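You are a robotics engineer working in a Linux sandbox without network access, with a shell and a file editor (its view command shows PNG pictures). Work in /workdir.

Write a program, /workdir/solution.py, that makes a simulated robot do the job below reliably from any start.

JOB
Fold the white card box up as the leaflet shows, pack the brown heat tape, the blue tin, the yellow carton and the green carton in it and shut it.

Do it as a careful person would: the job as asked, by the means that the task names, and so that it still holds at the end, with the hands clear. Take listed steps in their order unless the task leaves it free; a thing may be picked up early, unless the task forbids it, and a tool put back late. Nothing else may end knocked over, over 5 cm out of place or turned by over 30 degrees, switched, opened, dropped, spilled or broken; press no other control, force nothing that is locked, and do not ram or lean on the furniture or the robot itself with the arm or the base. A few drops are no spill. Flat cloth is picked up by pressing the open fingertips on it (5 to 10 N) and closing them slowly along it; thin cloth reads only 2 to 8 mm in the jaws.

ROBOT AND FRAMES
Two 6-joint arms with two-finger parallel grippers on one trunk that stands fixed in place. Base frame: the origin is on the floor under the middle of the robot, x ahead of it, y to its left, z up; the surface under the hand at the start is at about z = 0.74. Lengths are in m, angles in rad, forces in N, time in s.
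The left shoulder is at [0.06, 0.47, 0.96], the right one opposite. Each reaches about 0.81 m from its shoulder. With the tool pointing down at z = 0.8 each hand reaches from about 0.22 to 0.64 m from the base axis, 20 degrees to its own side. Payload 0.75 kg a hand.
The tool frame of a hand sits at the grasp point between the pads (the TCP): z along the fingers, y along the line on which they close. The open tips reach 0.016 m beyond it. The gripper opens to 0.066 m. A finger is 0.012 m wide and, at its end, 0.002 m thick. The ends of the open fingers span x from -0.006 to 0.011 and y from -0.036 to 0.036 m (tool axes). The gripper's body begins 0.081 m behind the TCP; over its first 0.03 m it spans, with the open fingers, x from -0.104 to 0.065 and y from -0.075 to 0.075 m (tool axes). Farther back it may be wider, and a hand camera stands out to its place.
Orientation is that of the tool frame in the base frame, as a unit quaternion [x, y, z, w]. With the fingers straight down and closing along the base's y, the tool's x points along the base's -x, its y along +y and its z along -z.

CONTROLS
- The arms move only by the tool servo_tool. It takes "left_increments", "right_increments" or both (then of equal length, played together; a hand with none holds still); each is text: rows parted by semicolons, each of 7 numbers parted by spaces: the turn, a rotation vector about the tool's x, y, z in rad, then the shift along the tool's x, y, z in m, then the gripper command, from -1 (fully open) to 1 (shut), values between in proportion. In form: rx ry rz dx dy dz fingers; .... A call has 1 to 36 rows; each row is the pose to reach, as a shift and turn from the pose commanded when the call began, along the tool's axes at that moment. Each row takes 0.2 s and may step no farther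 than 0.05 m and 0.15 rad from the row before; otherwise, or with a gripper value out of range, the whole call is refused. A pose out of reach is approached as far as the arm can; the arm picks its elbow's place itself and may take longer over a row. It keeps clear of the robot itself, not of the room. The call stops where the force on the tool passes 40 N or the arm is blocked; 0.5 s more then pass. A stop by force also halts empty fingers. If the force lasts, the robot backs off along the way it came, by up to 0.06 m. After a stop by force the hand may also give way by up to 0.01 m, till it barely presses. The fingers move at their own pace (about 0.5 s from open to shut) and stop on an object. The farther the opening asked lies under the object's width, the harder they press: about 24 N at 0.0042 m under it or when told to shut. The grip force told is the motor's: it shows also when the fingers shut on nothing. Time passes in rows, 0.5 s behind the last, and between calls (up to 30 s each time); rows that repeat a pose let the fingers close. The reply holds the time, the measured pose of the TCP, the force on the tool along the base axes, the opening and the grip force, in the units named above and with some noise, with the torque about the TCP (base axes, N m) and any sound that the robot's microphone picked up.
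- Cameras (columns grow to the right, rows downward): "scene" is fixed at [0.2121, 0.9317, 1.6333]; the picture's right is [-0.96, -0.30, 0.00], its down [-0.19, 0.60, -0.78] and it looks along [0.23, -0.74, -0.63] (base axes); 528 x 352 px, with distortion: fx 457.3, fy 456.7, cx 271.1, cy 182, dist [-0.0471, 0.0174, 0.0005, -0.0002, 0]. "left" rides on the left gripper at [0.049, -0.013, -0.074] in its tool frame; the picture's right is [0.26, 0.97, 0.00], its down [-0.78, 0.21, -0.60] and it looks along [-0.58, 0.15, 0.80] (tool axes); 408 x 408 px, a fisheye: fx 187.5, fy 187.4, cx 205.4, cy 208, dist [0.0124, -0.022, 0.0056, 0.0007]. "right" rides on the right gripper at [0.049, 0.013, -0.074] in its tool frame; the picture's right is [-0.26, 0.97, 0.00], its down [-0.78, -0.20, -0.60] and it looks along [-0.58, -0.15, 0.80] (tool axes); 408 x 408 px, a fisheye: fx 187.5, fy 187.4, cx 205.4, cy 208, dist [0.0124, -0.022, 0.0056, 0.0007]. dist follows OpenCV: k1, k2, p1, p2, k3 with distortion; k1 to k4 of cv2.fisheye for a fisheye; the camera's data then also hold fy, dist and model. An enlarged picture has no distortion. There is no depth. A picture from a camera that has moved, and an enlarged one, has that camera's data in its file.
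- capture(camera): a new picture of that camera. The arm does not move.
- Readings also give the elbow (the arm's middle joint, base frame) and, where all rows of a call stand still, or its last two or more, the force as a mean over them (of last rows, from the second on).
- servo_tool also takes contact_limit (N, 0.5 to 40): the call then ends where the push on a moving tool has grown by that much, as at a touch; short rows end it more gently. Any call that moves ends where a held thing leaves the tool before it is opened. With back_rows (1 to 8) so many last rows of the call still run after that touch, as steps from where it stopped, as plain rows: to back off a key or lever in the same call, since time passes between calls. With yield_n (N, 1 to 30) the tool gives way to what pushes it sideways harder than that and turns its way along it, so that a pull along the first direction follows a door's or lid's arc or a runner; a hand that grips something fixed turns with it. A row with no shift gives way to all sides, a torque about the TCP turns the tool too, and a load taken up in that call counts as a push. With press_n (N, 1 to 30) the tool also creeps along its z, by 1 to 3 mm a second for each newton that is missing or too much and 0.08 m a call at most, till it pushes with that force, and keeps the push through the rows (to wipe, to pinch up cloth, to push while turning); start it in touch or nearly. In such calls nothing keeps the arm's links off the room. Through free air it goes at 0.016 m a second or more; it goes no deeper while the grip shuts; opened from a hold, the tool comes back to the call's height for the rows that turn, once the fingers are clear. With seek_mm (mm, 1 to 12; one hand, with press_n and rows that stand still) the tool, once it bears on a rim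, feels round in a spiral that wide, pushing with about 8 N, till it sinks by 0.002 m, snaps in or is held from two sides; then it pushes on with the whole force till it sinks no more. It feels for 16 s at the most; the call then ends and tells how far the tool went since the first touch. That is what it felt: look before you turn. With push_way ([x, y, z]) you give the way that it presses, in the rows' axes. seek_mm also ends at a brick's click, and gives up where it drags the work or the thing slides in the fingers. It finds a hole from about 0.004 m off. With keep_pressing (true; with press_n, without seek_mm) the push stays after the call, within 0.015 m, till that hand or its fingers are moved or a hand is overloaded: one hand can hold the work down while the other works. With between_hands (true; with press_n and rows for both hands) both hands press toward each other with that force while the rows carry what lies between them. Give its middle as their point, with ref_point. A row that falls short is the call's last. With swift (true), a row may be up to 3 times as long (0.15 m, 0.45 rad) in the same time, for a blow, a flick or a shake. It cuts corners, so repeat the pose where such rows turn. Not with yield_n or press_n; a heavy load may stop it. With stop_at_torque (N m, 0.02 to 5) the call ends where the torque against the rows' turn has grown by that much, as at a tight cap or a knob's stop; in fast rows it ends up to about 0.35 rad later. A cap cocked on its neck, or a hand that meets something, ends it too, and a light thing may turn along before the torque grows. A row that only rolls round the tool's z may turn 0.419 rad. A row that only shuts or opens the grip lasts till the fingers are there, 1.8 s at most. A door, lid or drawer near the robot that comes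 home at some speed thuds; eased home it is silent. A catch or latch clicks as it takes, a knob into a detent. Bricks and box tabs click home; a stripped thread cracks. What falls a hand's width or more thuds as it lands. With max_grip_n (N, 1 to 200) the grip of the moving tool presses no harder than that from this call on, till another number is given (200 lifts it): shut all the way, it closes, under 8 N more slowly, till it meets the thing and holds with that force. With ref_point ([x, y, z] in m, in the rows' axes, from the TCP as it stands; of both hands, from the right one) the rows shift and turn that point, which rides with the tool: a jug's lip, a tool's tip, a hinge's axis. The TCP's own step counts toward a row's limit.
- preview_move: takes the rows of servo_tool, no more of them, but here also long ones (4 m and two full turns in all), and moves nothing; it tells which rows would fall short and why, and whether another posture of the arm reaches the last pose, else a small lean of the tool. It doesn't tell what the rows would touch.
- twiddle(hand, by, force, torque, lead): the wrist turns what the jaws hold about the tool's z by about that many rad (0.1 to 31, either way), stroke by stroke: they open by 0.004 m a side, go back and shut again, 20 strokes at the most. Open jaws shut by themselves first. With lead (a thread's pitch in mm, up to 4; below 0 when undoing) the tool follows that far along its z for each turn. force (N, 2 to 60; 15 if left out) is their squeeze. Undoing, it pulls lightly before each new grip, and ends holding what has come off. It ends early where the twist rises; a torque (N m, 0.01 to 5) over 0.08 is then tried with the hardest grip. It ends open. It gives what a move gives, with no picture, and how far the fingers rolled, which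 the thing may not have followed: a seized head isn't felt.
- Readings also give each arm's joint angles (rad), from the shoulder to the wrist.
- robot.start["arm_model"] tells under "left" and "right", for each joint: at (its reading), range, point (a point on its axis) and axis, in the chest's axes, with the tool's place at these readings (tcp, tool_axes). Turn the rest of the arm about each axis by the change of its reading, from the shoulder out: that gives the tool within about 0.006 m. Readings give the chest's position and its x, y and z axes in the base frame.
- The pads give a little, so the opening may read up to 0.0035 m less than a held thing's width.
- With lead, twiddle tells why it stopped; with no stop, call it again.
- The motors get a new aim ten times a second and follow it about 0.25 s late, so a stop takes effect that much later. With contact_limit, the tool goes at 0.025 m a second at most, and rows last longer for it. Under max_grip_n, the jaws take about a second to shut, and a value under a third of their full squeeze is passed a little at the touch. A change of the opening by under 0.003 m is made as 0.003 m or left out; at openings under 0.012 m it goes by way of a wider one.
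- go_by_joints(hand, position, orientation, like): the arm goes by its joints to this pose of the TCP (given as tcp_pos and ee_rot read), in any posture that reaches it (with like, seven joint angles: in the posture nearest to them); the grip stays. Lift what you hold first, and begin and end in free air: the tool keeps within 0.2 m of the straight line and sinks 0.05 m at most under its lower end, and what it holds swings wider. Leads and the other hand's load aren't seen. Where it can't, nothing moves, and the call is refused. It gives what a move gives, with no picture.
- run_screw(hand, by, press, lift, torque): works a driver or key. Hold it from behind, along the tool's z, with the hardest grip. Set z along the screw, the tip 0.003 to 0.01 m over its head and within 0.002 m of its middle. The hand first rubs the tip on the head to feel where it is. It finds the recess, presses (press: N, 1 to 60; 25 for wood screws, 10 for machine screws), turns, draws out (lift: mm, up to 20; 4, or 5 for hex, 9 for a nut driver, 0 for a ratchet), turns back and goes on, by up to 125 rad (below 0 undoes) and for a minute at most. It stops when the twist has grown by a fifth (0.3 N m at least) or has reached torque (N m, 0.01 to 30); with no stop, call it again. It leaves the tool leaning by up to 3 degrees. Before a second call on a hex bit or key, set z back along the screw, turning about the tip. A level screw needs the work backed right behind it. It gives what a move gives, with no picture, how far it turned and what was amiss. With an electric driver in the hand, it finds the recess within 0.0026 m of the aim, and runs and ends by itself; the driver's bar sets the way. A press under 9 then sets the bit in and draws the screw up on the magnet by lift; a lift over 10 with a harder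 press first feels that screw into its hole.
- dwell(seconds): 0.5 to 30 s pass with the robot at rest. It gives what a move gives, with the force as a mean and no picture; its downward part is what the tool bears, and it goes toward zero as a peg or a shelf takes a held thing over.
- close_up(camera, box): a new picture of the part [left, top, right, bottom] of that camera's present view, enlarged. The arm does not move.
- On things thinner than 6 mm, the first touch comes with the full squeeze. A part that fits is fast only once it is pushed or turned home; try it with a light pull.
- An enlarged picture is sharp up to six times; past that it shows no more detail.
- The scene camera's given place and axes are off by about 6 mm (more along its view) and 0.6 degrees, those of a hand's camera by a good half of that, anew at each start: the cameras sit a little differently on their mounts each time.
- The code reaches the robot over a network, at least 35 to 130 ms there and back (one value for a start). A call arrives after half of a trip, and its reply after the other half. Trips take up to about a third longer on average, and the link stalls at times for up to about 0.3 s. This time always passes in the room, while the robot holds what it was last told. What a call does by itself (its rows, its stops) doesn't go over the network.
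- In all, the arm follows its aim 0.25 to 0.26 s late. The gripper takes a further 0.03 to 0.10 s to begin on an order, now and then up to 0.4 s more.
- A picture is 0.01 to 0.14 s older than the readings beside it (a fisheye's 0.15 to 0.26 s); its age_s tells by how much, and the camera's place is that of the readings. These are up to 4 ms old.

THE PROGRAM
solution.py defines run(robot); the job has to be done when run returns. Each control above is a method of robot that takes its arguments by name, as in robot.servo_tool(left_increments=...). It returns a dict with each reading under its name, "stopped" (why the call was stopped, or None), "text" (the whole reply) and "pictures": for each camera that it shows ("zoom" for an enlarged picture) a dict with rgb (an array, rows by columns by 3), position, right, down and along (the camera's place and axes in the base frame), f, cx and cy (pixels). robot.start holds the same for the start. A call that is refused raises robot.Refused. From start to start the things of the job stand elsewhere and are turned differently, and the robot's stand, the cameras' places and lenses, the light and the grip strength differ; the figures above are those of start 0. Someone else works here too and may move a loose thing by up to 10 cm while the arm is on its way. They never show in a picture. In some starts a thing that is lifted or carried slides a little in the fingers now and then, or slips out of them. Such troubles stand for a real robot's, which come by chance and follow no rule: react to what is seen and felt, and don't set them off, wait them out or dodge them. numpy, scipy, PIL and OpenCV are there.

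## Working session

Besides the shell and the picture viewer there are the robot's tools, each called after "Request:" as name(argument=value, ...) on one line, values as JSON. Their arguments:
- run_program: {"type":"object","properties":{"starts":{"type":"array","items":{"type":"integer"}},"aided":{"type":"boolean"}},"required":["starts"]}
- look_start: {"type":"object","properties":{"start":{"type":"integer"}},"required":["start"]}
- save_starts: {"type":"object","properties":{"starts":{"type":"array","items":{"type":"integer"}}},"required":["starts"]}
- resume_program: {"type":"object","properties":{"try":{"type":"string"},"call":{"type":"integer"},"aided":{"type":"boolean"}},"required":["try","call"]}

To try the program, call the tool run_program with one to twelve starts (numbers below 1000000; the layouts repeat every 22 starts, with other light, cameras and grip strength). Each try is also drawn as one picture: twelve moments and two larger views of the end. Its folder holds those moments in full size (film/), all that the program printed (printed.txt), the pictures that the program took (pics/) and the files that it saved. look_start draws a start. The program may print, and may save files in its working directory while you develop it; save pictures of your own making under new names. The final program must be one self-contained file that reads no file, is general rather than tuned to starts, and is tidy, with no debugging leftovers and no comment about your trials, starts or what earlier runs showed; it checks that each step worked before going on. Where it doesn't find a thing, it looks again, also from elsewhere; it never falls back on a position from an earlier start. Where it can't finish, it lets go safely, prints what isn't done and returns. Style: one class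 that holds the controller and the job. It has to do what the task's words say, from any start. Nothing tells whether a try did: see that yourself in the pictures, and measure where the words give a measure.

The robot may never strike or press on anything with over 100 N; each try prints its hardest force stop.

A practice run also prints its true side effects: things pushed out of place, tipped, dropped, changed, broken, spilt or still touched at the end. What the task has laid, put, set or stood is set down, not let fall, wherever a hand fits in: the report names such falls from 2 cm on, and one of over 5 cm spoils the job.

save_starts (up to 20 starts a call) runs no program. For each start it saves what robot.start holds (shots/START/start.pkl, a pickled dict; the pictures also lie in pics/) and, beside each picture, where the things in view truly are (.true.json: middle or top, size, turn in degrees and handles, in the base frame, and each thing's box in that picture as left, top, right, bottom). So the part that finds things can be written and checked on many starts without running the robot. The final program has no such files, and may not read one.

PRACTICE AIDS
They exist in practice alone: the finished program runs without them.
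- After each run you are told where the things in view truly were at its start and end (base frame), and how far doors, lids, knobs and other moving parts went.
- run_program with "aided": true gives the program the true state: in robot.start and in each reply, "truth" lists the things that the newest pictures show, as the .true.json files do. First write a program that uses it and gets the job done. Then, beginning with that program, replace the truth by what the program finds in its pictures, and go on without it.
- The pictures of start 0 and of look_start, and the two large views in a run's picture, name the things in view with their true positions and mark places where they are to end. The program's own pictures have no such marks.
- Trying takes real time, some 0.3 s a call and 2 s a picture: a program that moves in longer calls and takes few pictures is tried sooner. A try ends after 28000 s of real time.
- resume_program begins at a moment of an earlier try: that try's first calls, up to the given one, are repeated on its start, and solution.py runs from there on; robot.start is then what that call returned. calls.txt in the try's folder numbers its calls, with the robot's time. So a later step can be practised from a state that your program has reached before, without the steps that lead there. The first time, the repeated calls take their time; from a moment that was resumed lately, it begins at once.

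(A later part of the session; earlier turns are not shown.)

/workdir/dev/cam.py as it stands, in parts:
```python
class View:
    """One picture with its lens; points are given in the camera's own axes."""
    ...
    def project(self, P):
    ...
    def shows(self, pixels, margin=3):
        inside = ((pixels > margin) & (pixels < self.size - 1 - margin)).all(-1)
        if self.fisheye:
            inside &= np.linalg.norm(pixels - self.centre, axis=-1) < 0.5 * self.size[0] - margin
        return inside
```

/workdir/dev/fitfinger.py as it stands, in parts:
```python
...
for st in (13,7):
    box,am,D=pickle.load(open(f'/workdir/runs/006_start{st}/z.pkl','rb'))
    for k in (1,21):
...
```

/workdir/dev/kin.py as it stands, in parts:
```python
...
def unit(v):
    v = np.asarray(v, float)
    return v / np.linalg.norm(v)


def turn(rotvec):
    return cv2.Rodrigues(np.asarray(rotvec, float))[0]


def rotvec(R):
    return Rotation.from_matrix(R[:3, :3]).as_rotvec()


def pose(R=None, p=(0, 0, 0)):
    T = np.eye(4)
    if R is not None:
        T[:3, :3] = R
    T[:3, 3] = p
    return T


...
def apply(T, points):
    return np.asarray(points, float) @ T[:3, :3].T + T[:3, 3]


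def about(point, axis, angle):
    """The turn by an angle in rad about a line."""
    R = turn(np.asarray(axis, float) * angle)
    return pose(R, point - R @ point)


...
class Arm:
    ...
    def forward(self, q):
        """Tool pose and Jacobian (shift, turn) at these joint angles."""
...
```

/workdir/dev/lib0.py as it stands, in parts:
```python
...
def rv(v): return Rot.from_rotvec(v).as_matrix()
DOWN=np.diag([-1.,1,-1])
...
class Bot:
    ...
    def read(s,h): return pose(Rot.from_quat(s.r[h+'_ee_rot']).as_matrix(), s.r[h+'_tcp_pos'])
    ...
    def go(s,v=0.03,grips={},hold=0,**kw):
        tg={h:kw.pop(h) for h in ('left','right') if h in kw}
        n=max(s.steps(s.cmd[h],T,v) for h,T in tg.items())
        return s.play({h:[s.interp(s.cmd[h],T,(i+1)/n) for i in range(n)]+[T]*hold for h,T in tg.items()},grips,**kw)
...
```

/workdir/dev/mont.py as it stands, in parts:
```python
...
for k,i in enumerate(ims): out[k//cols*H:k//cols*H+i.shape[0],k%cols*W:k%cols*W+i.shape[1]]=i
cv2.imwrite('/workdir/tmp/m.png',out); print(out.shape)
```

```bash
cd /workdir; cat > dev/model.py <<'E'


MM = 1e-3
CARD = 2.8 * MM
SIDE_U, FRONT_V, EAR_V, WALL = 81.6 * MM, 71.6 * MM, 68.3 * MM, 38 * MM


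def blank_panels():
    """name: (parent, point on its crease, way out from the crease, outline), in mm on the flat blank.

    u runs across the blank and v from the lid to the front wall; a name ending in + lies at positive u."""
    def both(half):
        return half + [(-u, v) for u, v in reversed(half)]

    panels = {
        'base': (None, (0, 0), (0, 1), both([(81.6, -71.6), (81.6, 71.6)])),
        'front': ('base', (0, 71.6), (0, 1), both([(82.3, 71.6), (82.3, 109.7)])),
        'top': ('front', (0, 109.7), (0, 1), both([(78.2, 109.7), (78.2, 116.4)])),
        'inner': ('top', (0, 116.4), (0, 1), both([(78.2, 116.4), (75.2, 151.5)])),
        'back': ('base', (0, -71.6), (0, -1), both([(81.3, -109.7), (81.3, -71.6)])),
        'lid': ('back', (0, -109.7), (0, -1), both([(77.3, -242.6), (77.3, -109.7)])),
        'flap': ('lid', (0, -242.6), (0, -1), both([(60.3, -271.9), (71.8, -242.6)])),
    }
    half = {
        'side': ('base', (81.6, 0), (1, 0), [(81.6, -68.4), (118.6, -68.4), (118.6, 68.4), (81.6, 68.4)]),
        'front ear': ('side', (100, 68.4), (0, 1), [(84.1, 68.4), (116.8, 68.4), (116.8, 96.6), (106.8, 116.4), (84.1, 116.4)]),
        'back ear': ('side', (100, -68.4), (0, -1), [(84.1, -113.2), (106.8, -113.2), (116.8, -93.2), (116.8, -68.4), (84.1, -68.4)]),
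        'wing': ('lid', (77.3, -176), (1, 0), [(77.3, -235), (106.6, -223.9), (106.6, -148), (101, -136.9), (94.7, -127.7),
                                               (88.4, -120.6), (83, -116.9), (77.3, -115.8)]),
    }
    for name, (parent, point, way, outline) in half.items():
        for s, mark in ((1, '+'), (-1, '-')):
            panels[name + mark] = (parent + mark if parent == 'side' else parent, (s * point[0], point[1]),
                                   (s * way[0], way[1]), [(s * u, v) for u, v in outline[::s]])
    return panels


class Carton:
    """The box as rigid panels on creases. Its frame sits in the middle of the base's thickness."""

    def __init__(self):
        panels = blank_panels()
        self.names = list(panels)
        self.index = {name: i for i, name in enumerate(self.names)}
        self.parent = [self.index.get(p[0]) for p in panels.values()]
        self.pivot = np.array([[*p[1], 0] for p in panels.values()]) * MM
        self.way = np.array([[*p[2], 0] for p in panels.values()], float)
        self.axis = np.cross(self.way, Z)
        self.outline = [np.array(p[3]) * MM for p in panels.values()]
        self.moves = np.zeros((len(panels),) * 2)
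        for i in range(1, len(panels)):
            self.moves[i] = self.moves[self.parent[i]]
            self.moves[i, i] = 1
        self._sample_cut_edges()

    def _sample_cut_edges(self):
        lines = [(i, a, b) for i, outline in enumerate(self.outline) for a, b in zip(outline, np.roll(outline, -1, 0))
                 if i and abs((a + b) @ self.way[i, :2] / 2 - self.pivot[i] @ self.way[i]) > MM]
        for u in (26.4 * MM, -62.6 * MM):
            slot = np.array([(u, 0.0626), (u, 0.0672), (u + 0.0362, 0.0672), (u + 0.0362, 0.0626)])
            lines += [(0, a, b) for a, b in zip(slot, np.roll(slot, -1, 0))]
            lines.append((self.index['inner'], np.array([u + 0.033, 0.1545]), np.array([u + 0.003, 0.1545])))
        samples = []
        for i, a, b in lines:
            along = unit(b - a)
            n = max(1, int(np.linalg.norm(b - a) / (4 * MM)))
            for p in a + (b - a) * ((np.arange(n) + 0.5) / n)[:, None]:
                beyond = p + 0.5 * MM * np.array([along[1], -along[0]])
                on_tab = self.names[i] == 'inner' and 0.15 < p[1] < 0.153 and 0.025 < abs(p[0]) < 0.064
                if not on_tab and not (i and any(self.covers(j, beyond[None])[0] for j in range(len(self.names)))):
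                    samples.append([i, *p, *along])
        samples = np.array(samples)
        self.owner = samples[:, 0].astype(int)
        self.spots = np.c_[samples[:, 1:3], np.zeros(len(samples))]
        self.along = np.c_[samples[:, 3:5], np.zeros(len(samples))]

    def covers(self, i, points, grow=0.0):
        a = self.outline[i]
        e = np.roll(a, -1, 0) - a
        out = np.c_[e[:, 1], -e[:, 0]] / np.linalg.norm(e, axis=1)[:, None]
        return (points[:, :2] @ out.T - (a * out).sum(1) < grow).all(1)

    def frames(self, folds):
        """For each panel, the map from the flat blank into the box frame."""
        frames = [np.eye(4)]
        for i in range(1, len(self.names)):
            frames.append(frames[self.parent[i]] @ about(self.pivot[i], self.axis[i], folds[i]))
        return np.array(frames)

    def hidden(self, frames, eye, points, owner=None, grow=0.0):
        hidden = np.zeros(len(points), bool)
        for i, frame in enumerate(frames):
            e, p = apply(inv(frame), eye), apply(inv(frame), points)
            for w in (-0.45 * CARD, 0.45 * CARD):
                t = (w - e[2]) / (p[:, 2] - e[2] + 1e-12)
                hidden |= (t > 0) & (t < 0.998) & self.covers(i, e + t[:, None] * (p - e), grow) & (owner != i)
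        return hidden

    def edges(self, folds, eye):
        """Points on the seen rims of the faces that look at the eye: where, along, outward, d(where)/d(folds), panel."""
        frames = self.frames(folds)
        R, t = frames[self.owner, :3, :3], frames[self.owner, :3, 3]
        points = np.einsum('nij,nj->ni', R, self.spots) + t
        height = ((eye - points) * R[:, :, 2]).sum(1)
        points = points + np.sign(height)[:, None] * R[:, :, 2] * CARD / 2
        along = np.einsum('nij,nj->ni', R, self.along)
        seen = ~self.hidden(frames, eye, points, self.owner, 0.5 * MM) & (np.abs(height) > 0.04 * np.linalg.norm(eye - points, axis=1))
        points, along, owner = points[seen], along[seen], self.owner[seen]
        axes = np.einsum('nij,nj->ni', frames[:, :3, :3], self.axis)
        pivots = np.einsum('nij,nj->ni', frames[:, :3, :3], self.pivot) + frames[:, :3, 3]
        slope = np.cross(axes, points[:, None] - pivots) * self.moves[owner][..., None]
        return points, along, np.cross(along, R[seen, :, 2]), slope, owner


def sample(image, pixels):
    return cv2.remap(image, pixels[..., 0].astype(np.float32), pixels[..., 1].astype(np.float32), cv2.INTER_LINEAR,
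                     borderMode=cv2.BORDER_REPLICATE)


def find_steps(image, pixels, normals, reach, least):
    """Along each normal, the offset in pixels of the likeliest fall in the image, and how strong it is."""
    offsets = np.arange(-np.ceil(reach) - 2, np.ceil(reach) + 2.1, 0.5)
    along = normals[:, ::-1] * (1, -1)
    profile = sum(sample(image, (pixels + k * along)[:, None] + normals[:, None] * offsets[:, None]) for k in (-1, 0, 1)) / 3
    fall, offsets = profile[:, :-4] - profile[:, 4:], offsets[2:-2]
    left, mid, right = fall[:, :-2], fall[:, 1:-1], fall[:, 2:]
    peak = (mid >= left) & (mid > right) & (mid > least)
    score = peak * np.minimum(mid, 4 * least) * np.exp(-(offsets[1:-1] / reach) ** 2)
    rows, best = np.arange(len(pixels)), score.argmax(1)
    a, b, c = left[rows, best], mid[rows, best], right[rows, best]
    return offsets[1:-1][best] + 0.25 * np.clip((c - a) / np.maximum(2 * b - a - c, 1e-6), -1, 1), b * peak[rows, best]
E
cat > dev/t1.py <<'E'
for f in ('kin','cam','model'): exec(open(f'/workdir/dev/{f}.py').read())
import pickle
np.set_printoptions(precision=2, suppress=True, linewidth=200)
NOM={'left': np.array([  48.53,  -12.9 ,  -73.7 , -543.85, -418.77, 1263.82])/1000, 'right': np.array([  48.59,   12.85,  -73.7 , -448.26, -582.26, 1759.61])/1000}
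OFF={(13,'left'):[2.49,.28,-4.82],(13,'right'):[.39,.82,-5.73],(7,'left'):[-4.76,3.59,5.03],(7,'right'):[-1.15,.32,3.12]}
M=Carton()
def fit(v,C,sched=(20,20,14,10,7,5,3,2,2)):
    im=cv2.GaussianBlur(np.log(v.rgb[...,2].astype('f4')+15),(0,0),0.7)
    dark=cv2.morphologyEx((v.rgb.max(2)<70).astype('u1'),cv2.MORPH_OPEN,np.ones((5,5)))
    dark=cv2.dilate(dark,np.ones((5,5))).astype('f4')
    for reach in sched:
        P,al,out,sl,ow=M.edges(np.zeros(15),C[:3,3]); Ci=inv(C)
        pr=lambda P:v.project(apply(Ci,P))
        q=pr(P); G=np.stack([(pr(P+e*1e-5)-q)/1e-5 for e in np.eye(3)],2)
        t=np.einsum('nij,nj->ni',G,al); n=np.c_[t[:,1],-t[:,0]]/np.linalg.norm(t,axis=1)[:,None]
        n*=np.sign((n*np.einsum('nij,nj->ni',G,out)).sum(1))[:,None]
        d,st=find_steps(im,q,n,reach,0.12); e=q+n*d[:,None]
        ok=(st>0)&v.shows(e)&(sample(dark,e[None])[0]==0)
        g=np.einsum('ni,nij->nj',n,G); J=np.c_[-g,np.cross(g,P-C[:3,3])]
        x=np.zeros(6)
        for k in range(4):
            w=ok/(1+((d-J@x)/(reach/4))**2)
            x=np.linalg.solve(J.T@(J*w[:,None])+np.diag(1/np.array([.01]*3+[.1]*3)**2)*reach**2,J.T@(w*d))
        C=pose(turn(x[3:])@C[:3,:3],C[:3,3]+x[:3])
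    return C,q,d,ok,np.linalg.inv(J.T@(J*w[:,None]))
if __name__=='__main__':
  ims=[];RES=[]
  for st in (13,7):
    box,am,D=pickle.load(open(f'/workdir/runs/006_start{st}/z.pkl','rb'))
    B=pose(turn(Z*np.radians(box['yaw']-180)),(*box['centre'][:2],0.7414))
    for d in D:
        if 'model' not in d: continue
        v=View(d); h=d['h']; mount=pose(turn(NOM[h][3:]),NOM[h][:3]+np.array(OFF[st,h])/1000)
        C,q,r,ok,cov=fit(v,inv(B)@d['T']@mount)
        T=B@C@inv(mount)
        good=(np.abs(r[ok])<0.7).sum()
        print(st,h[0],np.array(d['q'])[Arm.JOINTS],(T[:3,3]-d['T'][:3,3])*1000,np.degrees(rotvec(T@inv(d['T']))),good,'%.2f'%np.median(np.abs(r[ok])))
        RES.append(dict(st=st,h=h,q=np.array(d['q'])[Arm.JOINTS],T=T,R=d['T'],cmd=d['cmd'],good=good,am=am[h],F=d['F']))
        im=cv2.resize(v.rgb[:,:,::-1],None,fx=1,fy=1).copy()
        for p,o in zip(q,ok): cv2.circle(im,tuple(int(round(x)) for x in p),0,(0,255,0) if o else (0,0,255),-1)
        ims.append(im)
  pickle.dump(RES,open('/workdir/tmp/res.pkl','wb'))
  cv2.imwrite('/workdir/tmp/m.png',np.hstack(ims[1:40:10]))
E
time python3 dev/t1.py
```

```text
13 l [0.89 0.58 1.73 0.   0.83 0.89] [0.58 3.54 3.32] [ 0.7  -1.2   0.57] 200 0.12
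13 l [ 1.02  0.85  1.15 -0.56  1.19  0.69] [-3.25 -0.08 -0.92] [-0.92 -1.32  0.99] 140 0.14
13 l [0.93 0.22 2.24 0.29 0.45 0.92] [ 3.09  0.08 -1.45] [ 1.37 -0.79 -0.6 ] 248 0.14
13 l [ 1.14  0.78  1.25 -0.35  1.11  0.26] [-0.25 -0.86 -0.34] [-0.71 -1.76  0.79] 215 0.12
13 l [ 0.82  0.4   1.89  0.61  0.73 -0.99] [ 1.06 -0.62 -4.29] [ 1.73 -1.97  1.11] 198 0.07
13 l [ 1.1   0.68  1.29 -0.08  1.17  1.73] [-0.48  1.63 -1.78] [-0.13 -1.43  0.07] 219 0.14
13 l [ 0.6   0.44  1.85  0.83  0.68 -0.58] [-2.18 -0.51 -3.13] [ 2.18 -0.31  1.71] 259 0.13
13 l [ 1.03  0.25  2.1  -0.07  0.58 -0.7 ] [ 2.86 -1.72 -0.98] [-0.97 -0.71  1.8 ] 278 0.12
13 l [ 0.7   0.5   1.75  0.65  0.89 -0.08] [-1.15  2.67 -4.57] [ 1.96 -0.73  0.53] 282 0.10
13 l [ 0.92  1.02  0.68 -0.01  1.59 -0.58] [ 0.89  0.41 -2.56] [ 0.02 -1.8   2.63] 215 0.10
13 l [ 0.39  0.58  1.76  0.82  0.99 -1.55] [-3.16 -4.78 -4.21] [ 3.4  -0.82  0.13] 275 0.14
13 l [ 0.44  0.48  2.04  1.15  0.71 -1.69] [-1.56  1.61 -3.11] [1.9  0.25 0.06] 274 0.20
13 l [ 0.82  1.23  0.31  0.19  1.69 -0.5 ] [ 0.38 -1.85 -2.72] [ 0.86 -1.83  1.88] 166 0.09
13 l [0.94 0.21 2.14 0.28 0.59 1.15] [ 3.13  1.12 -2.82] [ 0.38 -0.44 -0.36] 252 0.12
13 l [ 0.94  0.47  1.82 -0.07  1.03  1.23] [-1.46  0.18  0.11] [-0.58 -1.53  1.11] 192 0.10
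13 l [0.82 0.49 1.95 1.1  0.67 0.19] [-1.89  8.05 -5.6 ] [ 3.44 -0.53 -0.64] 250 0.08
13 l [1.12 0.42 2.05 0.25 0.14 0.78] [-2.73  1.17 -1.32] [0.26 0.59 0.41] 226 0.13
13 r [ 1.1   1.22  0.35 -0.    1.57  1.09] [ 1.54 -5.62 -7.83] [-1.91  0.65  3.13] 212 0.14
13 r [ 1.04  0.92  0.92 -0.02  0.93  1.46] [ 3.03 -2.14 -1.29] [-1.77 -0.91  2.93] 172 0.13
13 r [ 0.99  0.84  1.08  0.4   1.09 -0.72] [ 0.93 -1.07 -0.41] [ 0.05 -0.26  2.45] 226 0.12
13 r [ 1.27  0.6   1.44 -0.39  1.1  -0.44] [ 5.1   0.47 -0.56] [-1.5   1.88  1.97] 280 0.15
13 r [ 1.22  1.21  0.28 -0.3   1.72 -0.1 ] [ 1.47 -4.29 -5.07] [-2.64  1.35  3.16] 285 0.14
13 r [ 0.92  0.65  1.46  0.61  0.86 -0.43] [ 0.94  0.08 -1.36] [-0.26 -1.35  3.38] 186 0.12
13 r [ 1.18  0.6   1.43 -0.38  1.08  1.61] [ 3.97 -1.66  0.05] [-1.91  0.11  3.15] 198 0.09
13 r [ 0.89  0.96  0.74  0.47  1.3  -1.19] [-1.34 -2.22 -1.28] [ 0.03 -0.76  2.31] 279 0.16
13 r [ 1.09  0.5   1.79 -0.69  0.48  0.39] [ 3.72  0.97 -0.6 ] [-1.88  0.36  2.7 ] 172 0.13
13 r [0.97 0.68 1.42 0.17 0.5  0.06] [-1.23 -4.06 -2.14] [-2.18 -2.05  4.01] 212 0.11
13 r [ 0.92  0.6   1.42 -0.2   0.87 -0.93] [-1.73  1.   -2.05] [-1.23  0.64  2.06] 266 0.16
13 r [ 1.02  0.7   1.18 -0.28  0.98  1.19] [ 3.54 -2.43 -0.36] [-2.54 -0.24  3.7 ] 195 0.09
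13 r [ 1.02  0.5   1.56  0.25  0.76 -0.22] [ 1.64  0.3  -1.42] [-0.64 -0.7   3.15] 222 0.17
13 r [0.95 0.71 1.38 0.8  0.83 0.47] [ 1.54 -1.36 -0.32] [ 0.39 -2.58  4.03] 279 0.14
13 r [ 1.3   1.02  0.78 -0.55  0.98  1.06] [ 3.84 -1.3  -0.71] [-2.48 -1.06  2.15] 225 0.13
13 r [ 0.86  0.56  1.59 -0.27  0.63 -0.34] [-2.88  4.16 -1.22] [-1.83 -0.03  2.87] 159 0.13
13 r [ 1.    1.2   0.27  0.06  1.69 -0.83] [-1.34 -4.42 -5.08] [-1.17  0.9   3.22] 260 0.13
7 l [0.91 0.84 1.23 0.   1.07 0.91] [1.89 7.73 2.74] [0.61 2.39 3.16] 185 0.16
7 l [ 1.    1.21  0.43 -0.35  1.51  0.65] [ 2.1   9.43 -3.44] [0.06 2.39 3.32] 114 0.16
7 l [0.99 0.39 2.02 0.51 0.45 1.01] [ 5.47  4.07 -1.01] [0.48 3.48 1.99] 278 0.16
7 l [ 1.09  1.1   0.57 -0.15  1.41  0.27] [ 4.52  9.17 -1.46] [0.54 2.6  3.42] 224 0.12
7 l [ 0.85  0.56  1.69  0.81  0.72 -0.9 ] [4.76 0.3  0.32] [0.96 3.01 1.87] 175 0.08
7 l [1.05 0.95 0.76 0.09 1.38 1.81] [ 3.84  7.96 -0.07] [0.65 2.77 2.41] 244 0.13
7 l [ 0.66  0.59  1.73  1.07  0.63 -0.51] [ 3.32 -0.62  1.4 ] [-0.5   3.83  1.78] 245 0.12
7 l [ 1.05  0.43  1.83  0.13  0.63 -0.64] [ 6.46  5.83 -1.63] [0.7  3.09 3.94] 259 0.14
7 l [0.74 0.66 1.57 0.85 0.88 0.01] [2.99 2.58 1.74] [0.32 3.25 1.04] 267 0.10
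7 l [ 0.84  1.2   0.38  0.33  1.64 -0.2 ] [-0.5   9.67 -5.66] [2.23 3.55 1.7 ] 231 0.11
7 l [ 0.55  0.59  2.14  1.67  0.78 -1.81] [ 9.51 -4.25  5.48] [-0.89  2.89  1.65] 264 0.17
7 l [ 0.73  0.53  2.27  2.22  0.63 -2.02] [11.48 -2.15  5.54] [-2.14  2.51  2.08] 268 0.14
7 l [ 0.75  1.15  0.6   0.5   1.39 -0.21] [1.29 5.94 1.27] [0.73 3.32 2.28] 176 0.16
7 l [1.1  0.36 1.94 0.49 0.48 1.64] [ 5.87  5.56 -1.19] [0.15 3.52 2.18] 253 0.13
7 l [1.   0.59 1.63 0.35 1.02 1.51] [3.64 5.04 2.97] [0.61 2.69 2.99] 193 0.13
7 l [0.98 0.58 1.86 1.76 0.49 0.2 ] [6.05 2.39 2.58] [-1.13  3.59  0.5 ] 233 0.14
7 l [ 1.21  0.58  1.67 -0.24  0.27  1.88] [ 8.9   9.89 -4.58] [-0.1   4.54  3.67] 296 0.15
7 r [1.   1.21 0.41 0.   1.5  1.  ] [-0.2   0.17 -1.7 ] [-2.44 -1.58 -1.92] 177 0.11
7 r [0.95 0.96 0.93 0.02 0.88 1.35] [-1.71  3.17 -1.7 ] [-1.92 -0.47 -0.61] 140 0.13
7 r [ 0.9   0.89  1.06  0.42  1.1  -0.83] [-2.31  2.81 -3.83] [-2.82 -0.74 -0.34] 178 0.14
7 r [ 1.16  0.6   1.51 -0.41  0.98 -0.51] [2.97 7.15 2.54] [-0.72 -2.31 -0.69] 254 0.17
7 r [ 1.13  1.2   0.31 -0.3   1.65 -0.11] [-2.08 -2.99 -8.59] [-2.78 -1.95 -2.4 ] 231 0.18
7 r [ 0.82  0.72  1.43  0.65  0.84 -0.5 ] [-4.33  3.89 -4.96] [-2.57  0.11  1.13] 194 0.19
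7 r [ 1.08  0.65  1.42 -0.39  1.01  1.59] [2.84 5.55 2.8 ] [-0.86 -1.93 -0.61] 222 0.11
7 r [ 0.79  1.04  0.66  0.49  1.31 -1.22] [-3.66  2.53 -6.17] [-3.19 -0.63 -0.94] 202 0.12
7 r [ 0.98  0.57  1.77 -0.73  0.41  0.41] [0.89 9.89 0.7 ] [-0.36 -0.99 -0.08] 182 0.16
7 r [ 0.88  0.75  1.38  0.25  0.47 -0.04] [-5.78  6.81 -2.99] [-1.99 -0.2   0.25] 198 0.18
7 r [ 0.82  0.66  1.4  -0.18  0.81 -0.98] [-0.48  6.9  -1.55] [-1.27 -1.21 -0.83] 228 0.15
7 r [ 0.93  0.75  1.16 -0.27  0.93  1.17] [1.47 4.58 0.71] [-1.36 -0.96 -0.91] 195 0.12
7 r [ 0.92  0.56  1.56  0.29  0.71 -0.29] [-1.04  4.63 -3.17] [-2.01 -0.44 -0.  ] 223 0.17
7 r [0.85 0.78 1.34 0.84 0.83 0.38] [-6.39  2.91 -5.51] [-2.47  0.4   1.48] 283 0.17
7 r [ 1.2   1.06  0.78 -0.54  0.93  1.06] [-0.46  4.27  3.26] [ 0.14 -1.42 -1.43] 203 0.16
7 r [ 0.77  0.63  1.56 -0.26  0.59 -0.38] [ 0.06  9.38 -0.16] [-1.39 -0.37 -0.35] 165 0.13
7 r [ 0.91  1.2   0.3   0.07  1.61 -0.86] [-2.4   0.24 -2.76] [-2.62 -1.88 -2.1 ] 241 0.20
real	0m5.090s
user	0m4.827s
sys	0m0.324s
```

View /workdir/tmp/m.png

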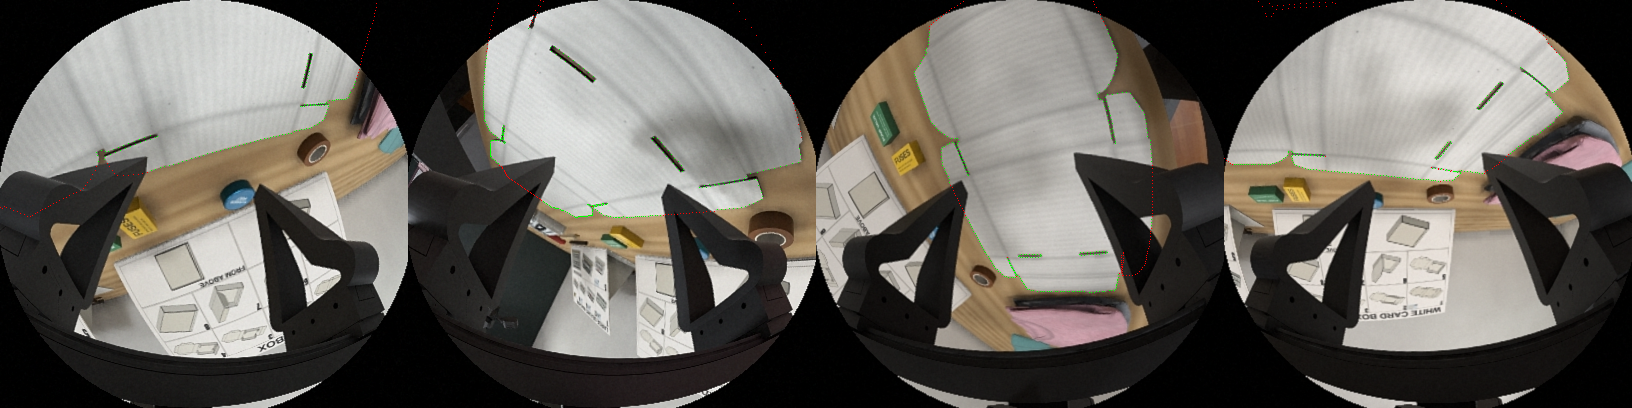

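```bash
cd /workdir; cat > dev/t2.py <<'E'
for f in ('kin','cam','model'): exec(open(f'/workdir/dev/{f}.py').read())
import pickle
np.set_printoptions(precision=2, suppress=True, linewidth=200)
RES=pickle.load(open('/workdir/tmp/res.pkl','rb'))
def skew(p): return np.array([[0,-p[2],p[1]],[p[2],0,-p[0]],[-p[1],p[0],0]])
for st in (13,7):
  for h in HANDS:
    D=[d for d in RES if d['st']==st and d['h']==h]; a=Arm(D[0]['am'],pose(None,(0,0,.96)))
    print(st,h); rows=[];E=[];G=[]
    for d in D:
        T,J=a.forward(d['q']); e=np.r_[d['T'][:3,3]-d['R'][:3,3],rotvec(d['T']@inv(d['R']))]
        dq=np.linalg.solve(J,e)
        pts=a.points; ms=[(0.8,(pts[1]+pts[2])/2),(0.5,(pts[2]+pts[3])/2),(0.4,(pts[3]+pts[4])/2),(0.1,pts[5]),(0.6,T[:3,3]-T[:3,2]*.11-T[:3,0]*0.015)]
        g=np.array([sum(J[3:,j]@np.cross(p-pts[j],-9.8*m*Z) for m,p in ms[max(0,j-1):]) for j in range(6)])
        ec=np.r_[d['R'][:3,3]-d['cmd'][:3,3],rotvec(d['R']@inv(d['cmd']))]
        if st==13 and h=='left': print(np.degrees(dq),'g',g,'fr',np.degrees(np.linalg.solve(J,ec)),'dq',np.sign(d['q']-qp).astype(int) if rows else '')
        qp=d['q']
        R=T[:3,:3]
        rows.append(dict(J=J,tool=np.block([[R,0*R],[0*R,R]]),base=np.block([[np.eye(3),-skew(T[:3,3]-(.35,.1,.74))],[0*R,np.eye(3)]]),sag=J*g,back=J*np.tanh(g/.05),sin=J*np.sin(d['q']),cos=J*np.cos(d['q']),lin=J*d['q'],s2=J*np.sin(2*d['q']),c2=J*np.cos(2*d['q']))); E.append(e)
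    W=np.array([1000]*3+[57.3*2]*3)
    for keys in (['J'],['J','tool','base'],['J','tool','base','sag'],['J','tool','base','sag','back'],['J','tool','base','sag','lin'],['J','tool','base','sag','sin','cos']):
        A=np.vstack([np.hstack([r[k] for k in keys])*W[:,None] for r in rows]); b=np.concatenate([e*W for e in E])
        sg=np.concatenate([{'J':[.04]*6,'tool':[.002]*3+[.006]*3,'base':[.002]*3+[.005]*3}.get(k,[.02]*6) for k in keys])
        res=[]
        for i in range(len(D)):
            m=np.arange(len(b))//6!=i
            x=np.linalg.solve(A[m].T@A[m]+np.diag(.3/sg**2),A[m].T@b[m]); res.append((b-A@x)[~m])
        print(keys,np.sqrt(np.mean(np.square(res),0))*[1,1,1,.5,.5,.5])
        if len(keys)==4: print('   ',np.degrees(x[:6]),np.degrees(x[18:]))
E
python3 dev/t2.py
```

```text
13 left
[ 0.28 -0.85  0.82 -1.86 -0.18  2.11] g [ 0.    6.86  2.65  0.05  0.05 -0.  ] fr [-0.48 -0.64  0.28 -0.08  0.61 -0.2 ] dq 
[ 0.51 -0.71  1.84 -1.07 -1.34  2.99] g [ 0.    8.48  3.28  0.31 -0.01 -0.04] fr [-0.63 -0.27  0.29  0.38  0.23 -0.04] dq [ 1  1 -1 -1  1 -1]
[ 0.33  0.59 -0.89 -3.58  0.6   2.72] g [0.   4.85 2.43 0.   0.18 0.02] fr [ 0.21  0.87 -0.85 -1.5   0.3   1.  ] dq [-1 -1  1  1 -1  1]
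[ 0.55 -0.42  1.21 -1.79 -1.44  2.69] g [ 0.    8.23  3.28  0.18  0.07 -0.03] fr [-0.45 -0.03 -0.   -0.09  0.45  0.31] dq [ 1  1 -1 -1  1 -1]
[ 1.25  0.03  0.17 -3.43 -2.23  4.07] g [ 0.    6.22  2.84 -0.21  0.05  0.02] fr [ 0.26  0.97 -0.58 -1.4  -0.15  1.39] dq [-1 -1  1  1 -1 -1]
[ 0.44 -0.67  1.67 -1.38 -1.69  1.17] g [ 0.    7.83  3.23  0.12 -0.02  0.  ] fr [-0.3  -0.15  0.32 -0.6   0.17 -0.13] dq [ 1  1 -1 -1  1  1]
[ 1.29 -0.34  0.34 -3.32 -1.96  4.94] g [ 0.    6.48  2.91 -0.21  0.04  0.04] fr [ 0.07 -0.29 -0.13 -0.21 -0.04  0.29] dq [-1 -1  1  1 -1 -1]
[ 0.02  0.14  0.28 -1.06 -1.5   2.71] g [ 0.    5.3   2.71 -0.03  0.2  -0.02] fr [-0.31  0.61 -0.17 -0.58 -0.06  0.54] dq [ 1 -1  1 -1 -1 -1]
[ 0.65 -0.06  0.38 -2.35 -0.99  2.51] g [ 0.    6.75  2.89 -0.21  0.01  0.04] fr [ 0.06 -0.46  0.54 -0.06 -0.02 -0.69] dq [-1  1 -1  1  1  1]
[ 0.26 -1.26  2.87 -1.   -2.66  3.07] g [ 0.    9.09  3.48 -0.04 -0.02  0.01] fr [-0.29 -0.34  0.53  0.01  0.    0.28] dq [ 1  1 -1 -1  1 -1]
[ 2.02 -0.41 -0.03 -3.17 -2.24  4.05] g [ 0.    6.77  2.56 -0.32 -0.2   0.03] fr [ 0.24  1.05 -1.09 -0.66 -0.04  0.92] dq [-1 -1  1  1 -1 -1]
[ 0.56 -0.11 -0.13 -2.57 -1.01  2.82] g [ 0.    6.02  2.26 -0.25 -0.23  0.03] fr [-0.21  0.91 -0.59 -0.34  0.27  0.12] dq [ 1 -1  1  1 -1 -1]
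[ 0.66 -2.82  5.91 -1.79 -4.12  1.75] g [ 0.    9.48  3.54 -0.16  0.02  0.02] fr [-0.43  3.42 -7.24  0.02  3.77  0.5 ] dq [ 1  1 -1 -1  1  1]
[-0.26  0.53 -0.17 -0.67 -0.3  -0.21] g [ 0.    5.06  2.66 -0.01  0.15  0.02] fr [-0.46  0.52 -0.95 -0.68  0.99  0.13] dq [ 1 -1  1  1 -1  1]
[ 0.47 -0.86  1.4  -0.77 -1.77  2.22] g [ 0.    6.29  2.57  0.09 -0.08 -0.02] fr [ 0.1  -0.93  0.81 -0.13 -0.42  0.41] dq [ 0  1 -1 -1  1  1]
[ 0.4  -0.27  0.   -5.82 -0.6   4.92] g [ 0.    6.3   2.51 -0.18 -0.08  0.05] fr [ 0.3  -0.59 -0.49 -1.25 -0.1   1.07] dq [-1  1  1  1 -1 -1]
[ 0.23 -0.03  0.2  -0.34  0.3   1.12] g [0.   6.02 2.57 0.03 0.36 0.04] fr [-0.65  0.95 -0.3  -2.24  0.05  1.76] dq [ 1 -1  1 -1 -1  1]
['J'] [2.15 2.84 1.55 0.88 0.59 0.83]
['J', 'tool', 'base'] [2.33 2.62 1.56 0.73 0.51 0.86]
['J', 'tool', 'base', 'sag'] [2.22 2.8  1.5  0.69 0.48 0.83]
    [ 0.64  0.62 -1.12 -1.17 -1.64  2.3 ] [ 0.   -0.11  0.78  2.65 -1.28 -2.19]
['J', 'tool', 'base', 'sag', 'back'] [2.37 2.94 1.66 0.76 0.58 0.78]
['J', 'tool', 'base', 'sag', 'lin'] [1.74 2.28 1.28 0.54 0.49 0.66]
['J', 'tool', 'base', 'sag', 'sin', 'cos'] [1.76 2.23 1.26 0.56 0.49 0.68]
13 right
['J'] [2.21 2.13 2.23 0.54 0.76 0.66]
['J', 'tool', 'base'] [2.12 2.02 2.01 0.53 0.63 0.69]
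['J', 'tool', 'base', 'sag'] [2.12 2.26 2.06 0.55 0.69 0.68]
    [-0.09 -0.06 -0.06 -0.4   0.84 -3.3 ] [ 0.    0.12 -0.2  -0.25 -0.   -2.33]
['J', 'tool', 'base', 'sag', 'back'] [2.29 3.31 2.02 0.86 0.59 0.72]
['J', 'tool', 'base', 'sag', 'lin'] [1.73 2.08 1.39 0.41 0.44 0.58]
['J', 'tool', 'base', 'sag', 'sin', 'cos'] [1.59 1.96 1.38 0.42 0.47 0.48]
7 left
['J'] [1.71 2.09 2.13 0.73 0.82 0.66]
['J', 'tool', 'base'] [1.55 1.87 2.18 0.47 0.59 0.44]
['J', 'tool', 'base', 'sag'] [1.68 1.87 2.26 0.42 0.51 0.48]
    [-0.71  1.3  -1.69  0.9   1.37  2.36] [ 0.   -0.07  0.42  0.38 -0.01 -1.28]
['J', 'tool', 'base', 'sag', 'back'] [1.71 1.92 2.25 0.43 0.53 0.51]
['J', 'tool', 'base', 'sag', 'lin'] [1.06 1.8  2.19 0.42 0.51 0.46]
['J', 'tool', 'base', 'sag', 'sin', 'cos'] [1.22 1.92 2.03 0.42 0.47 0.45]
7 right
['J'] [1.17 1.38 2.6  0.57 0.39 0.23]
['J', 'tool', 'base'] [1.24 1.56 2.78 0.46 0.31 0.21]
['J', 'tool', 'base', 'sag'] [1.2  1.64 2.94 0.49 0.32 0.21]
    [ 1.02  0.29 -0.73 -2.76  1.22  2.76] [ 0.    0.13 -0.32 -0.05  0.07 -0.53]
['J', 'tool', 'base', 'sag', 'back'] [1.32 1.79 2.94 0.53 0.29 0.26]
['J', 'tool', 'base', 'sag', 'lin'] [1.03 1.4  3.01 0.48 0.3  0.24]
['J', 'tool', 'base', 'sag', 'sin', 'cos'] [1.16 1.59 2.99 0.54 0.33 0.23]
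```

```bash
cd /workdir; cat > dev/t2.py <<'E'
for f in ('kin','cam','model'): exec(open(f'/workdir/dev/{f}.py').read())
import pickle
from scipy.optimize import minimize
np.set_printoptions(precision=3, suppress=True, linewidth=200)
RES=pickle.load(open('/workdir/tmp/res.pkl','rb'))
def skew(p): return np.array([[0,-p[2],p[1]],[p[2],0,-p[0]],[-p[1],p[0],0]])
SETS=[]
for st in (13,7):
  for h in HANDS:
    D=[d for d in RES if d['st']==st and d['h']==h]; a=Arm(D[0]['am'],pose(None,(0,0,.96)))
    rows=[];E=[];qp=D[0]['q']-np.array([1,1,1,0,-1,1])*.1
    for d in D:
        T,J=a.forward(d['q']); e=np.r_[d['T'][:3,3]-d['R'][:3,3],rotvec(d['T']@inv(d['R']))]
        pts=a.points; ms=[(0.8,(pts[1]+pts[2])/2),(0.5,(pts[2]+pts[3])/2),(0.4,(pts[3]+pts[4])/2),(0.1,pts[5]),(0.6,T[:3,3]-T[:3,2]*.11-T[:3,0]*0.015)]
        g=np.array([sum(J[3:,j]@np.cross(p-pts[j],-9.8*m*Z) for m,p in ms[max(0,j-1):]) for j in range(6)])
        R=T[:3,:3]; q=d['q']
        f=dict(J=J,toolp=np.r_[R,0*R],toolr=np.r_[0*R,R],basep=np.r_[np.eye(3),0*R],baser=np.r_[-skew(T[:3,3]-(.35,.1,.74)),np.eye(3)],sag=J*g/[1,8,3,.3,.3,.05],back=J*np.tanh(g/.05),dir=J*np.sign(q-qp),lin=J*(q-D[0]['q']))
        for k in (1,2,3,4,6,8): f['h%d'%k]=np.c_[J*np.sin(k*q),J*np.cos(k*q)]
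        f['link']=np.c_[np.r_[unit(pts[2]-pts[1]),0,0,0],np.r_[unit(pts[4]-pts[2]),0,0,0]]
        qp=q; rows.append(f); E.append(e)
    SETS.append(({k:np.vstack([r[k] for r in rows]) for k in rows[0]},np.concatenate(E),np.array([d['q'] for d in D]),np.array([r['J'] for r in rows])))
keys=list(SETS[0][0])
def KK(x,F,b,Q,J):
    s=np.exp(x); K=sum(F[k]@F[k].T*s[i]**2 for i,k in enumerate(keys)); n=len(Q)
    K=K+np.diag(np.tile([s[-2]**2]*3+[s[-1]**2]*3,n))
    d2=((Q[:,None]-Q)**2).sum(2); G=np.exp(-d2/2/s[-3]**2)
    K=K+np.kron(G,np.diag([s[-5]**2]*3+[s[-4]**2]*3))
    return K
def nll(x):
    t=0
    for S in SETS:
        K=KK(x,*S); t+=np.linalg.slogdet(K)[1]+S[1]@np.linalg.solve(K,S[1])
    return t/2
x0=np.log([.003]*len(keys)+[.001,.005,1,.0005,.003]); o=minimize(nll,x0,method='L-BFGS-B',bounds=[(-11,2)]*len(x0))
print(o.fun,{k:round(float(v)*1000,2) for k,v in zip(keys+['gp_p','gp_r','len','np','nr'],np.exp(o.x))})
for S in SETS:
    K=KK(o.x,*S); Ki=np.linalg.inv(K); al=Ki@S[1]
    r=np.array([np.linalg.solve(Ki[i:i+6,i:i+6],al[i:i+6]) for i in range(0,len(al),6)]); print(np.sqrt((r**2).mean(0))*([1000]*3+[57.3]*3))
    for k in ('dir','sag','back'): print('  ',k,np.degrees(np.exp(o.x[keys.index(k)])**2*S[0][k].T@al))
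E
python3 dev/t2.py
```

```text
-2006.6078698584547 {'J': 24.18, 'toolp': 0.92, 'toolr': 5.76, 'basep': 0.02, 'baser': 7.11, 'sag': 1.76, 'back': 0.02, 'dir': 0.66, 'lin': 9.52, 'h1': 8.77, 'h2': 0.02, 'h3': 0.02, 'h4': 1.72, 'h6': 1.0, 'h8': 0.76, 'link': 0.88, 'gp_p': 1.3, 'gp_r': 0.02, 'len': 243.85, 'np': 0.02, 'nr': 6.64}
[1.625 2.233 1.108 0.599 0.495 0.645]
   dir [-0.052  0.001 -0.001 -0.029 -0.002 -0.018]
   sag [ 0.    -0.01  -0.    -0.009  0.05  -0.032]
   back [ 0. -0.  0. -0.  0. -0.]
[1.403 1.697 1.217 0.381 0.493 0.508]
   dir [-0.017 -0.017  0.007 -0.005  0.01   0.001]
   sag [ 0.    -0.004  0.007 -0.052  0.049 -0.058]
   back [ 0.  0.  0.  0.  0. -0.]
[1.018 1.435 1.932 0.387 0.483 0.435]
   dir [-0.033 -0.024 -0.006 -0.016 -0.01  -0.008]
   sag [ 0.     0.     0.016 -0.026  0.023  0.008]
   back [ 0.  0.  0. -0.  0. -0.]
[0.95  1.314 2.89  0.478 0.302 0.209]
   dir [-0.007 -0.009 -0.019  0.007  0.005 -0.004]
   sag [ 0.     0.001 -0.004 -0.014  0.028 -0.011]
   back [ 0.  0. -0.  0.  0. -0.]
```

```bash
cd /workdir; cat dev/lib0.py > solution.py; cat >> solution.py <<'E'
def run(robot):
    b=Bot(robot)
    box=[t for t in robot.start['truth'] if t['name']=='white card box'][0]
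    c=np.array(box['centre'])
    out=[]
    rng=np.random.default_rng(1)
    def cap(h,zoom=None):
        q=(robot.capture(camera=h)['pictures'][h] if zoom is None else robot.close_up(camera=h,box=zoom)['pictures']['zoom'])
        q.update(T=b.read(h),cmd=b.cmd[h],q=b.r[h+'_joint angles'],w=b.r[h+'_grip_width'],h=h,F=b.r[h+'_mean force'],M=b.r[h+'_ft_torque']); out.append(q)
    for h,o,sg in (('left','right',1),('right','left',-1)):
        b.go(**{o:pose(DOWN,(0.35,-sg*0.35,1.0))})
        n=0
        while n<30:
            yaw=rng.uniform(-1.3,1.3)-sg*0.6; tilt=rng.uniform(-0.6,0.6,2)+(-sg*0.15,-0.1)
            T=pose(rv((*tilt,0))@rv((0,0,yaw))@DOWN,c+(rng.uniform(-0.1,0.08),rng.uniform(-0.17,0.1),rng.uniform(0.05,0.1)))
            w=T[:3,3]-T[:3,2]*0.2-(0.06,sg*0.47,0.96)
            if np.linalg.norm(w)>0.58: continue
            n+=1
            b.go(**{h:T},hold=4); cap(h)
        b.go(**{h:pose(DOWN,(0.35,sg*0.35,1.0))})
    pickle.dump((box,robot.start['arm_model'],out),open('z.pkl','wb'))
E
```

```text
(no output)
```

Request:
run_program(starts=[7], aided=true)

```text
start 7: the program crashed; ended at 144 s after 77 calls; force stops 0; side effects: none; picture: runs/007_start7/film.png
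truly, at the start (base frame, m): white card box middle [0.401, 0.051, 0.741], turned 175.0 degrees; brown heat tape middle [0.572, 0.182, 0.748], turned -19.0 degrees; white card box inside top [0.401, 0.05, 0.743], turned 175.0 degrees; blue tin middle [0.584, 0.081, 0.748], turned -91.0 degrees; yellow carton middle [0.565, -0.011, 0.748], turned -175.0 degrees; green carton middle [0.591, -0.101, 0.748], turned 74.0 degrees; white card box right lid wing middle [0.295, -0.119, 0.741], turned to 0.0 degrees (shut 90.0, open 0.0); white card box lid middle [0.386, -0.124, 0.741], turned to 0.0 degrees (shut 90.0, open 0.0); white card box lid flap middle [0.379, -0.205, 0.741], turned to 0.0 degrees (shut 90.0, open 0.0); white card box right back ear middle [0.293, -0.03, 0.741], turned to 0.0 degrees (shut 90.0, open 0.0); white card box back wall middle [0.393, -0.039, 0.741], turned to -0.0 degrees (shut 90.0, open 0.0); brass thumb nut middle [0.325, -0.313, 0.773], turned -90.0 degrees; white card box right front ear middle [0.309, 0.151, 0.741], turned to 0.0 degrees (shut 90.0, open 0.0); white card box left lid wing middle [0.476, -0.135, 0.741], turned to 0.0 degrees (shut 90.0, open 0.0); white card box wall top middle [0.411, 0.164, 0.741], turned to 0.0 degrees (shut 90.0, open 0.0); white card box front wall middle [0.409, 0.142, 0.741], turned to -0.0 degrees (shut 90.0, open 0.0)
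truly, at the end (base frame, m): white card box middle [0.401, 0.051, 0.741], turned 175.0 degrees; brown heat tape middle [0.572, 0.182, 0.748], turned -19.0 degrees; white card box inside top [0.401, 0.05, 0.743], turned 175.0 degrees; blue tin middle [0.584, 0.081, 0.748], turned -91.0 degrees; yellow carton middle [0.565, -0.011, 0.748], turned -175.0 degrees; green carton middle [0.591, -0.101, 0.748], turned 74.0 degrees; white card box lid middle [0.386, -0.124, 0.741], turned to 0.0 degrees (shut 90.0, open 0.0); white card box back wall middle [0.393, -0.039, 0.741], turned to -0.0 degrees (shut 90.0, open 0.0); white card box right lid wing middle [0.295, -0.119, 0.741], turned to 0.0 degrees (shut 90.0, open 0.0); white card box right back ear middle [0.293, -0.03, 0.741], turned to 0.0 degrees (shut 90.0, open 0.0); white card box lid flap middle [0.379, -0.205, 0.741], turned to 0.0 degrees (shut 90.0, open 0.0); white card box left lid wing middle [0.476, -0.135, 0.741], turned to 0.0 degrees (shut 90.0, open 0.0); white card box left back ear middle [0.493, -0.047, 0.741], turned to 0.0 degrees (shut 90.0, open 0.0); white card box right side middle [0.301, 0.06, 0.741], turned to 0.0 degrees (shut 90.0, open 0.0); white card box left side middle [0.501, 0.042, 0.741], turned to 0.0 degrees (shut 90.0, open 0.0); brass thumb nut middle [0.325, -0.313, 0.773], turned -90.0 degrees
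truly, parts that move: white card box right lid wing turns from 90 (shut) to 0 (open) degrees: 0 at the start, 0 to 0 on the way, 0 at the end; white card box lid turns from 90 (shut) to 0 (open) degrees: 0 at the start, 0 to 0 on the way, 0 at the end; white card box lid flap turns from 90 (shut) to 0 (open) degrees: 0 at the start, 0 to 0 on the way, 0 at the end; white card box right back ear turns from 90 (shut) to 0 (open) degrees: 0 at the start, 0 to 0 on the way, 0 at the end; white card box back wall turns from 90 (shut) to 0 (open) degrees: -0 at the start, -0 to -0 on the way, -0 at the end; white card box right front ear turns from 90 (shut) to 0 (open) degrees: 0 at the start, 0 to 0 on the way, 0 at the end; white card box left lid wing turns from 90 (shut) to 0 (open) degrees: 0 at the start, 0 to 0 on the way, 0 at the end; white card box wall top turns from 90 (shut) to 0 (open) degrees: 0 at the start, 0 to 0 on the way, 0 at the end
Traceback (most recent call last):
  File "solution.py", line 72, in run
    b.go(**{h:T},hold=4); cap(h)
                          ~~~^^^
  File "solution.py", line 62, in cap
    q.update(T=b.read(h),cmd=b.cmd[h],q=b.r[h+'_joint angles'],w=b.r[h+'_grip_width'],h=h,F=b.r[h+'_mean force'],M=b.r[h+'_ft_torque']); out.append(q)
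                                                                                            ~~~^^^^^^^^^^^^^^^^^
KeyError: 'right_mean force'
```

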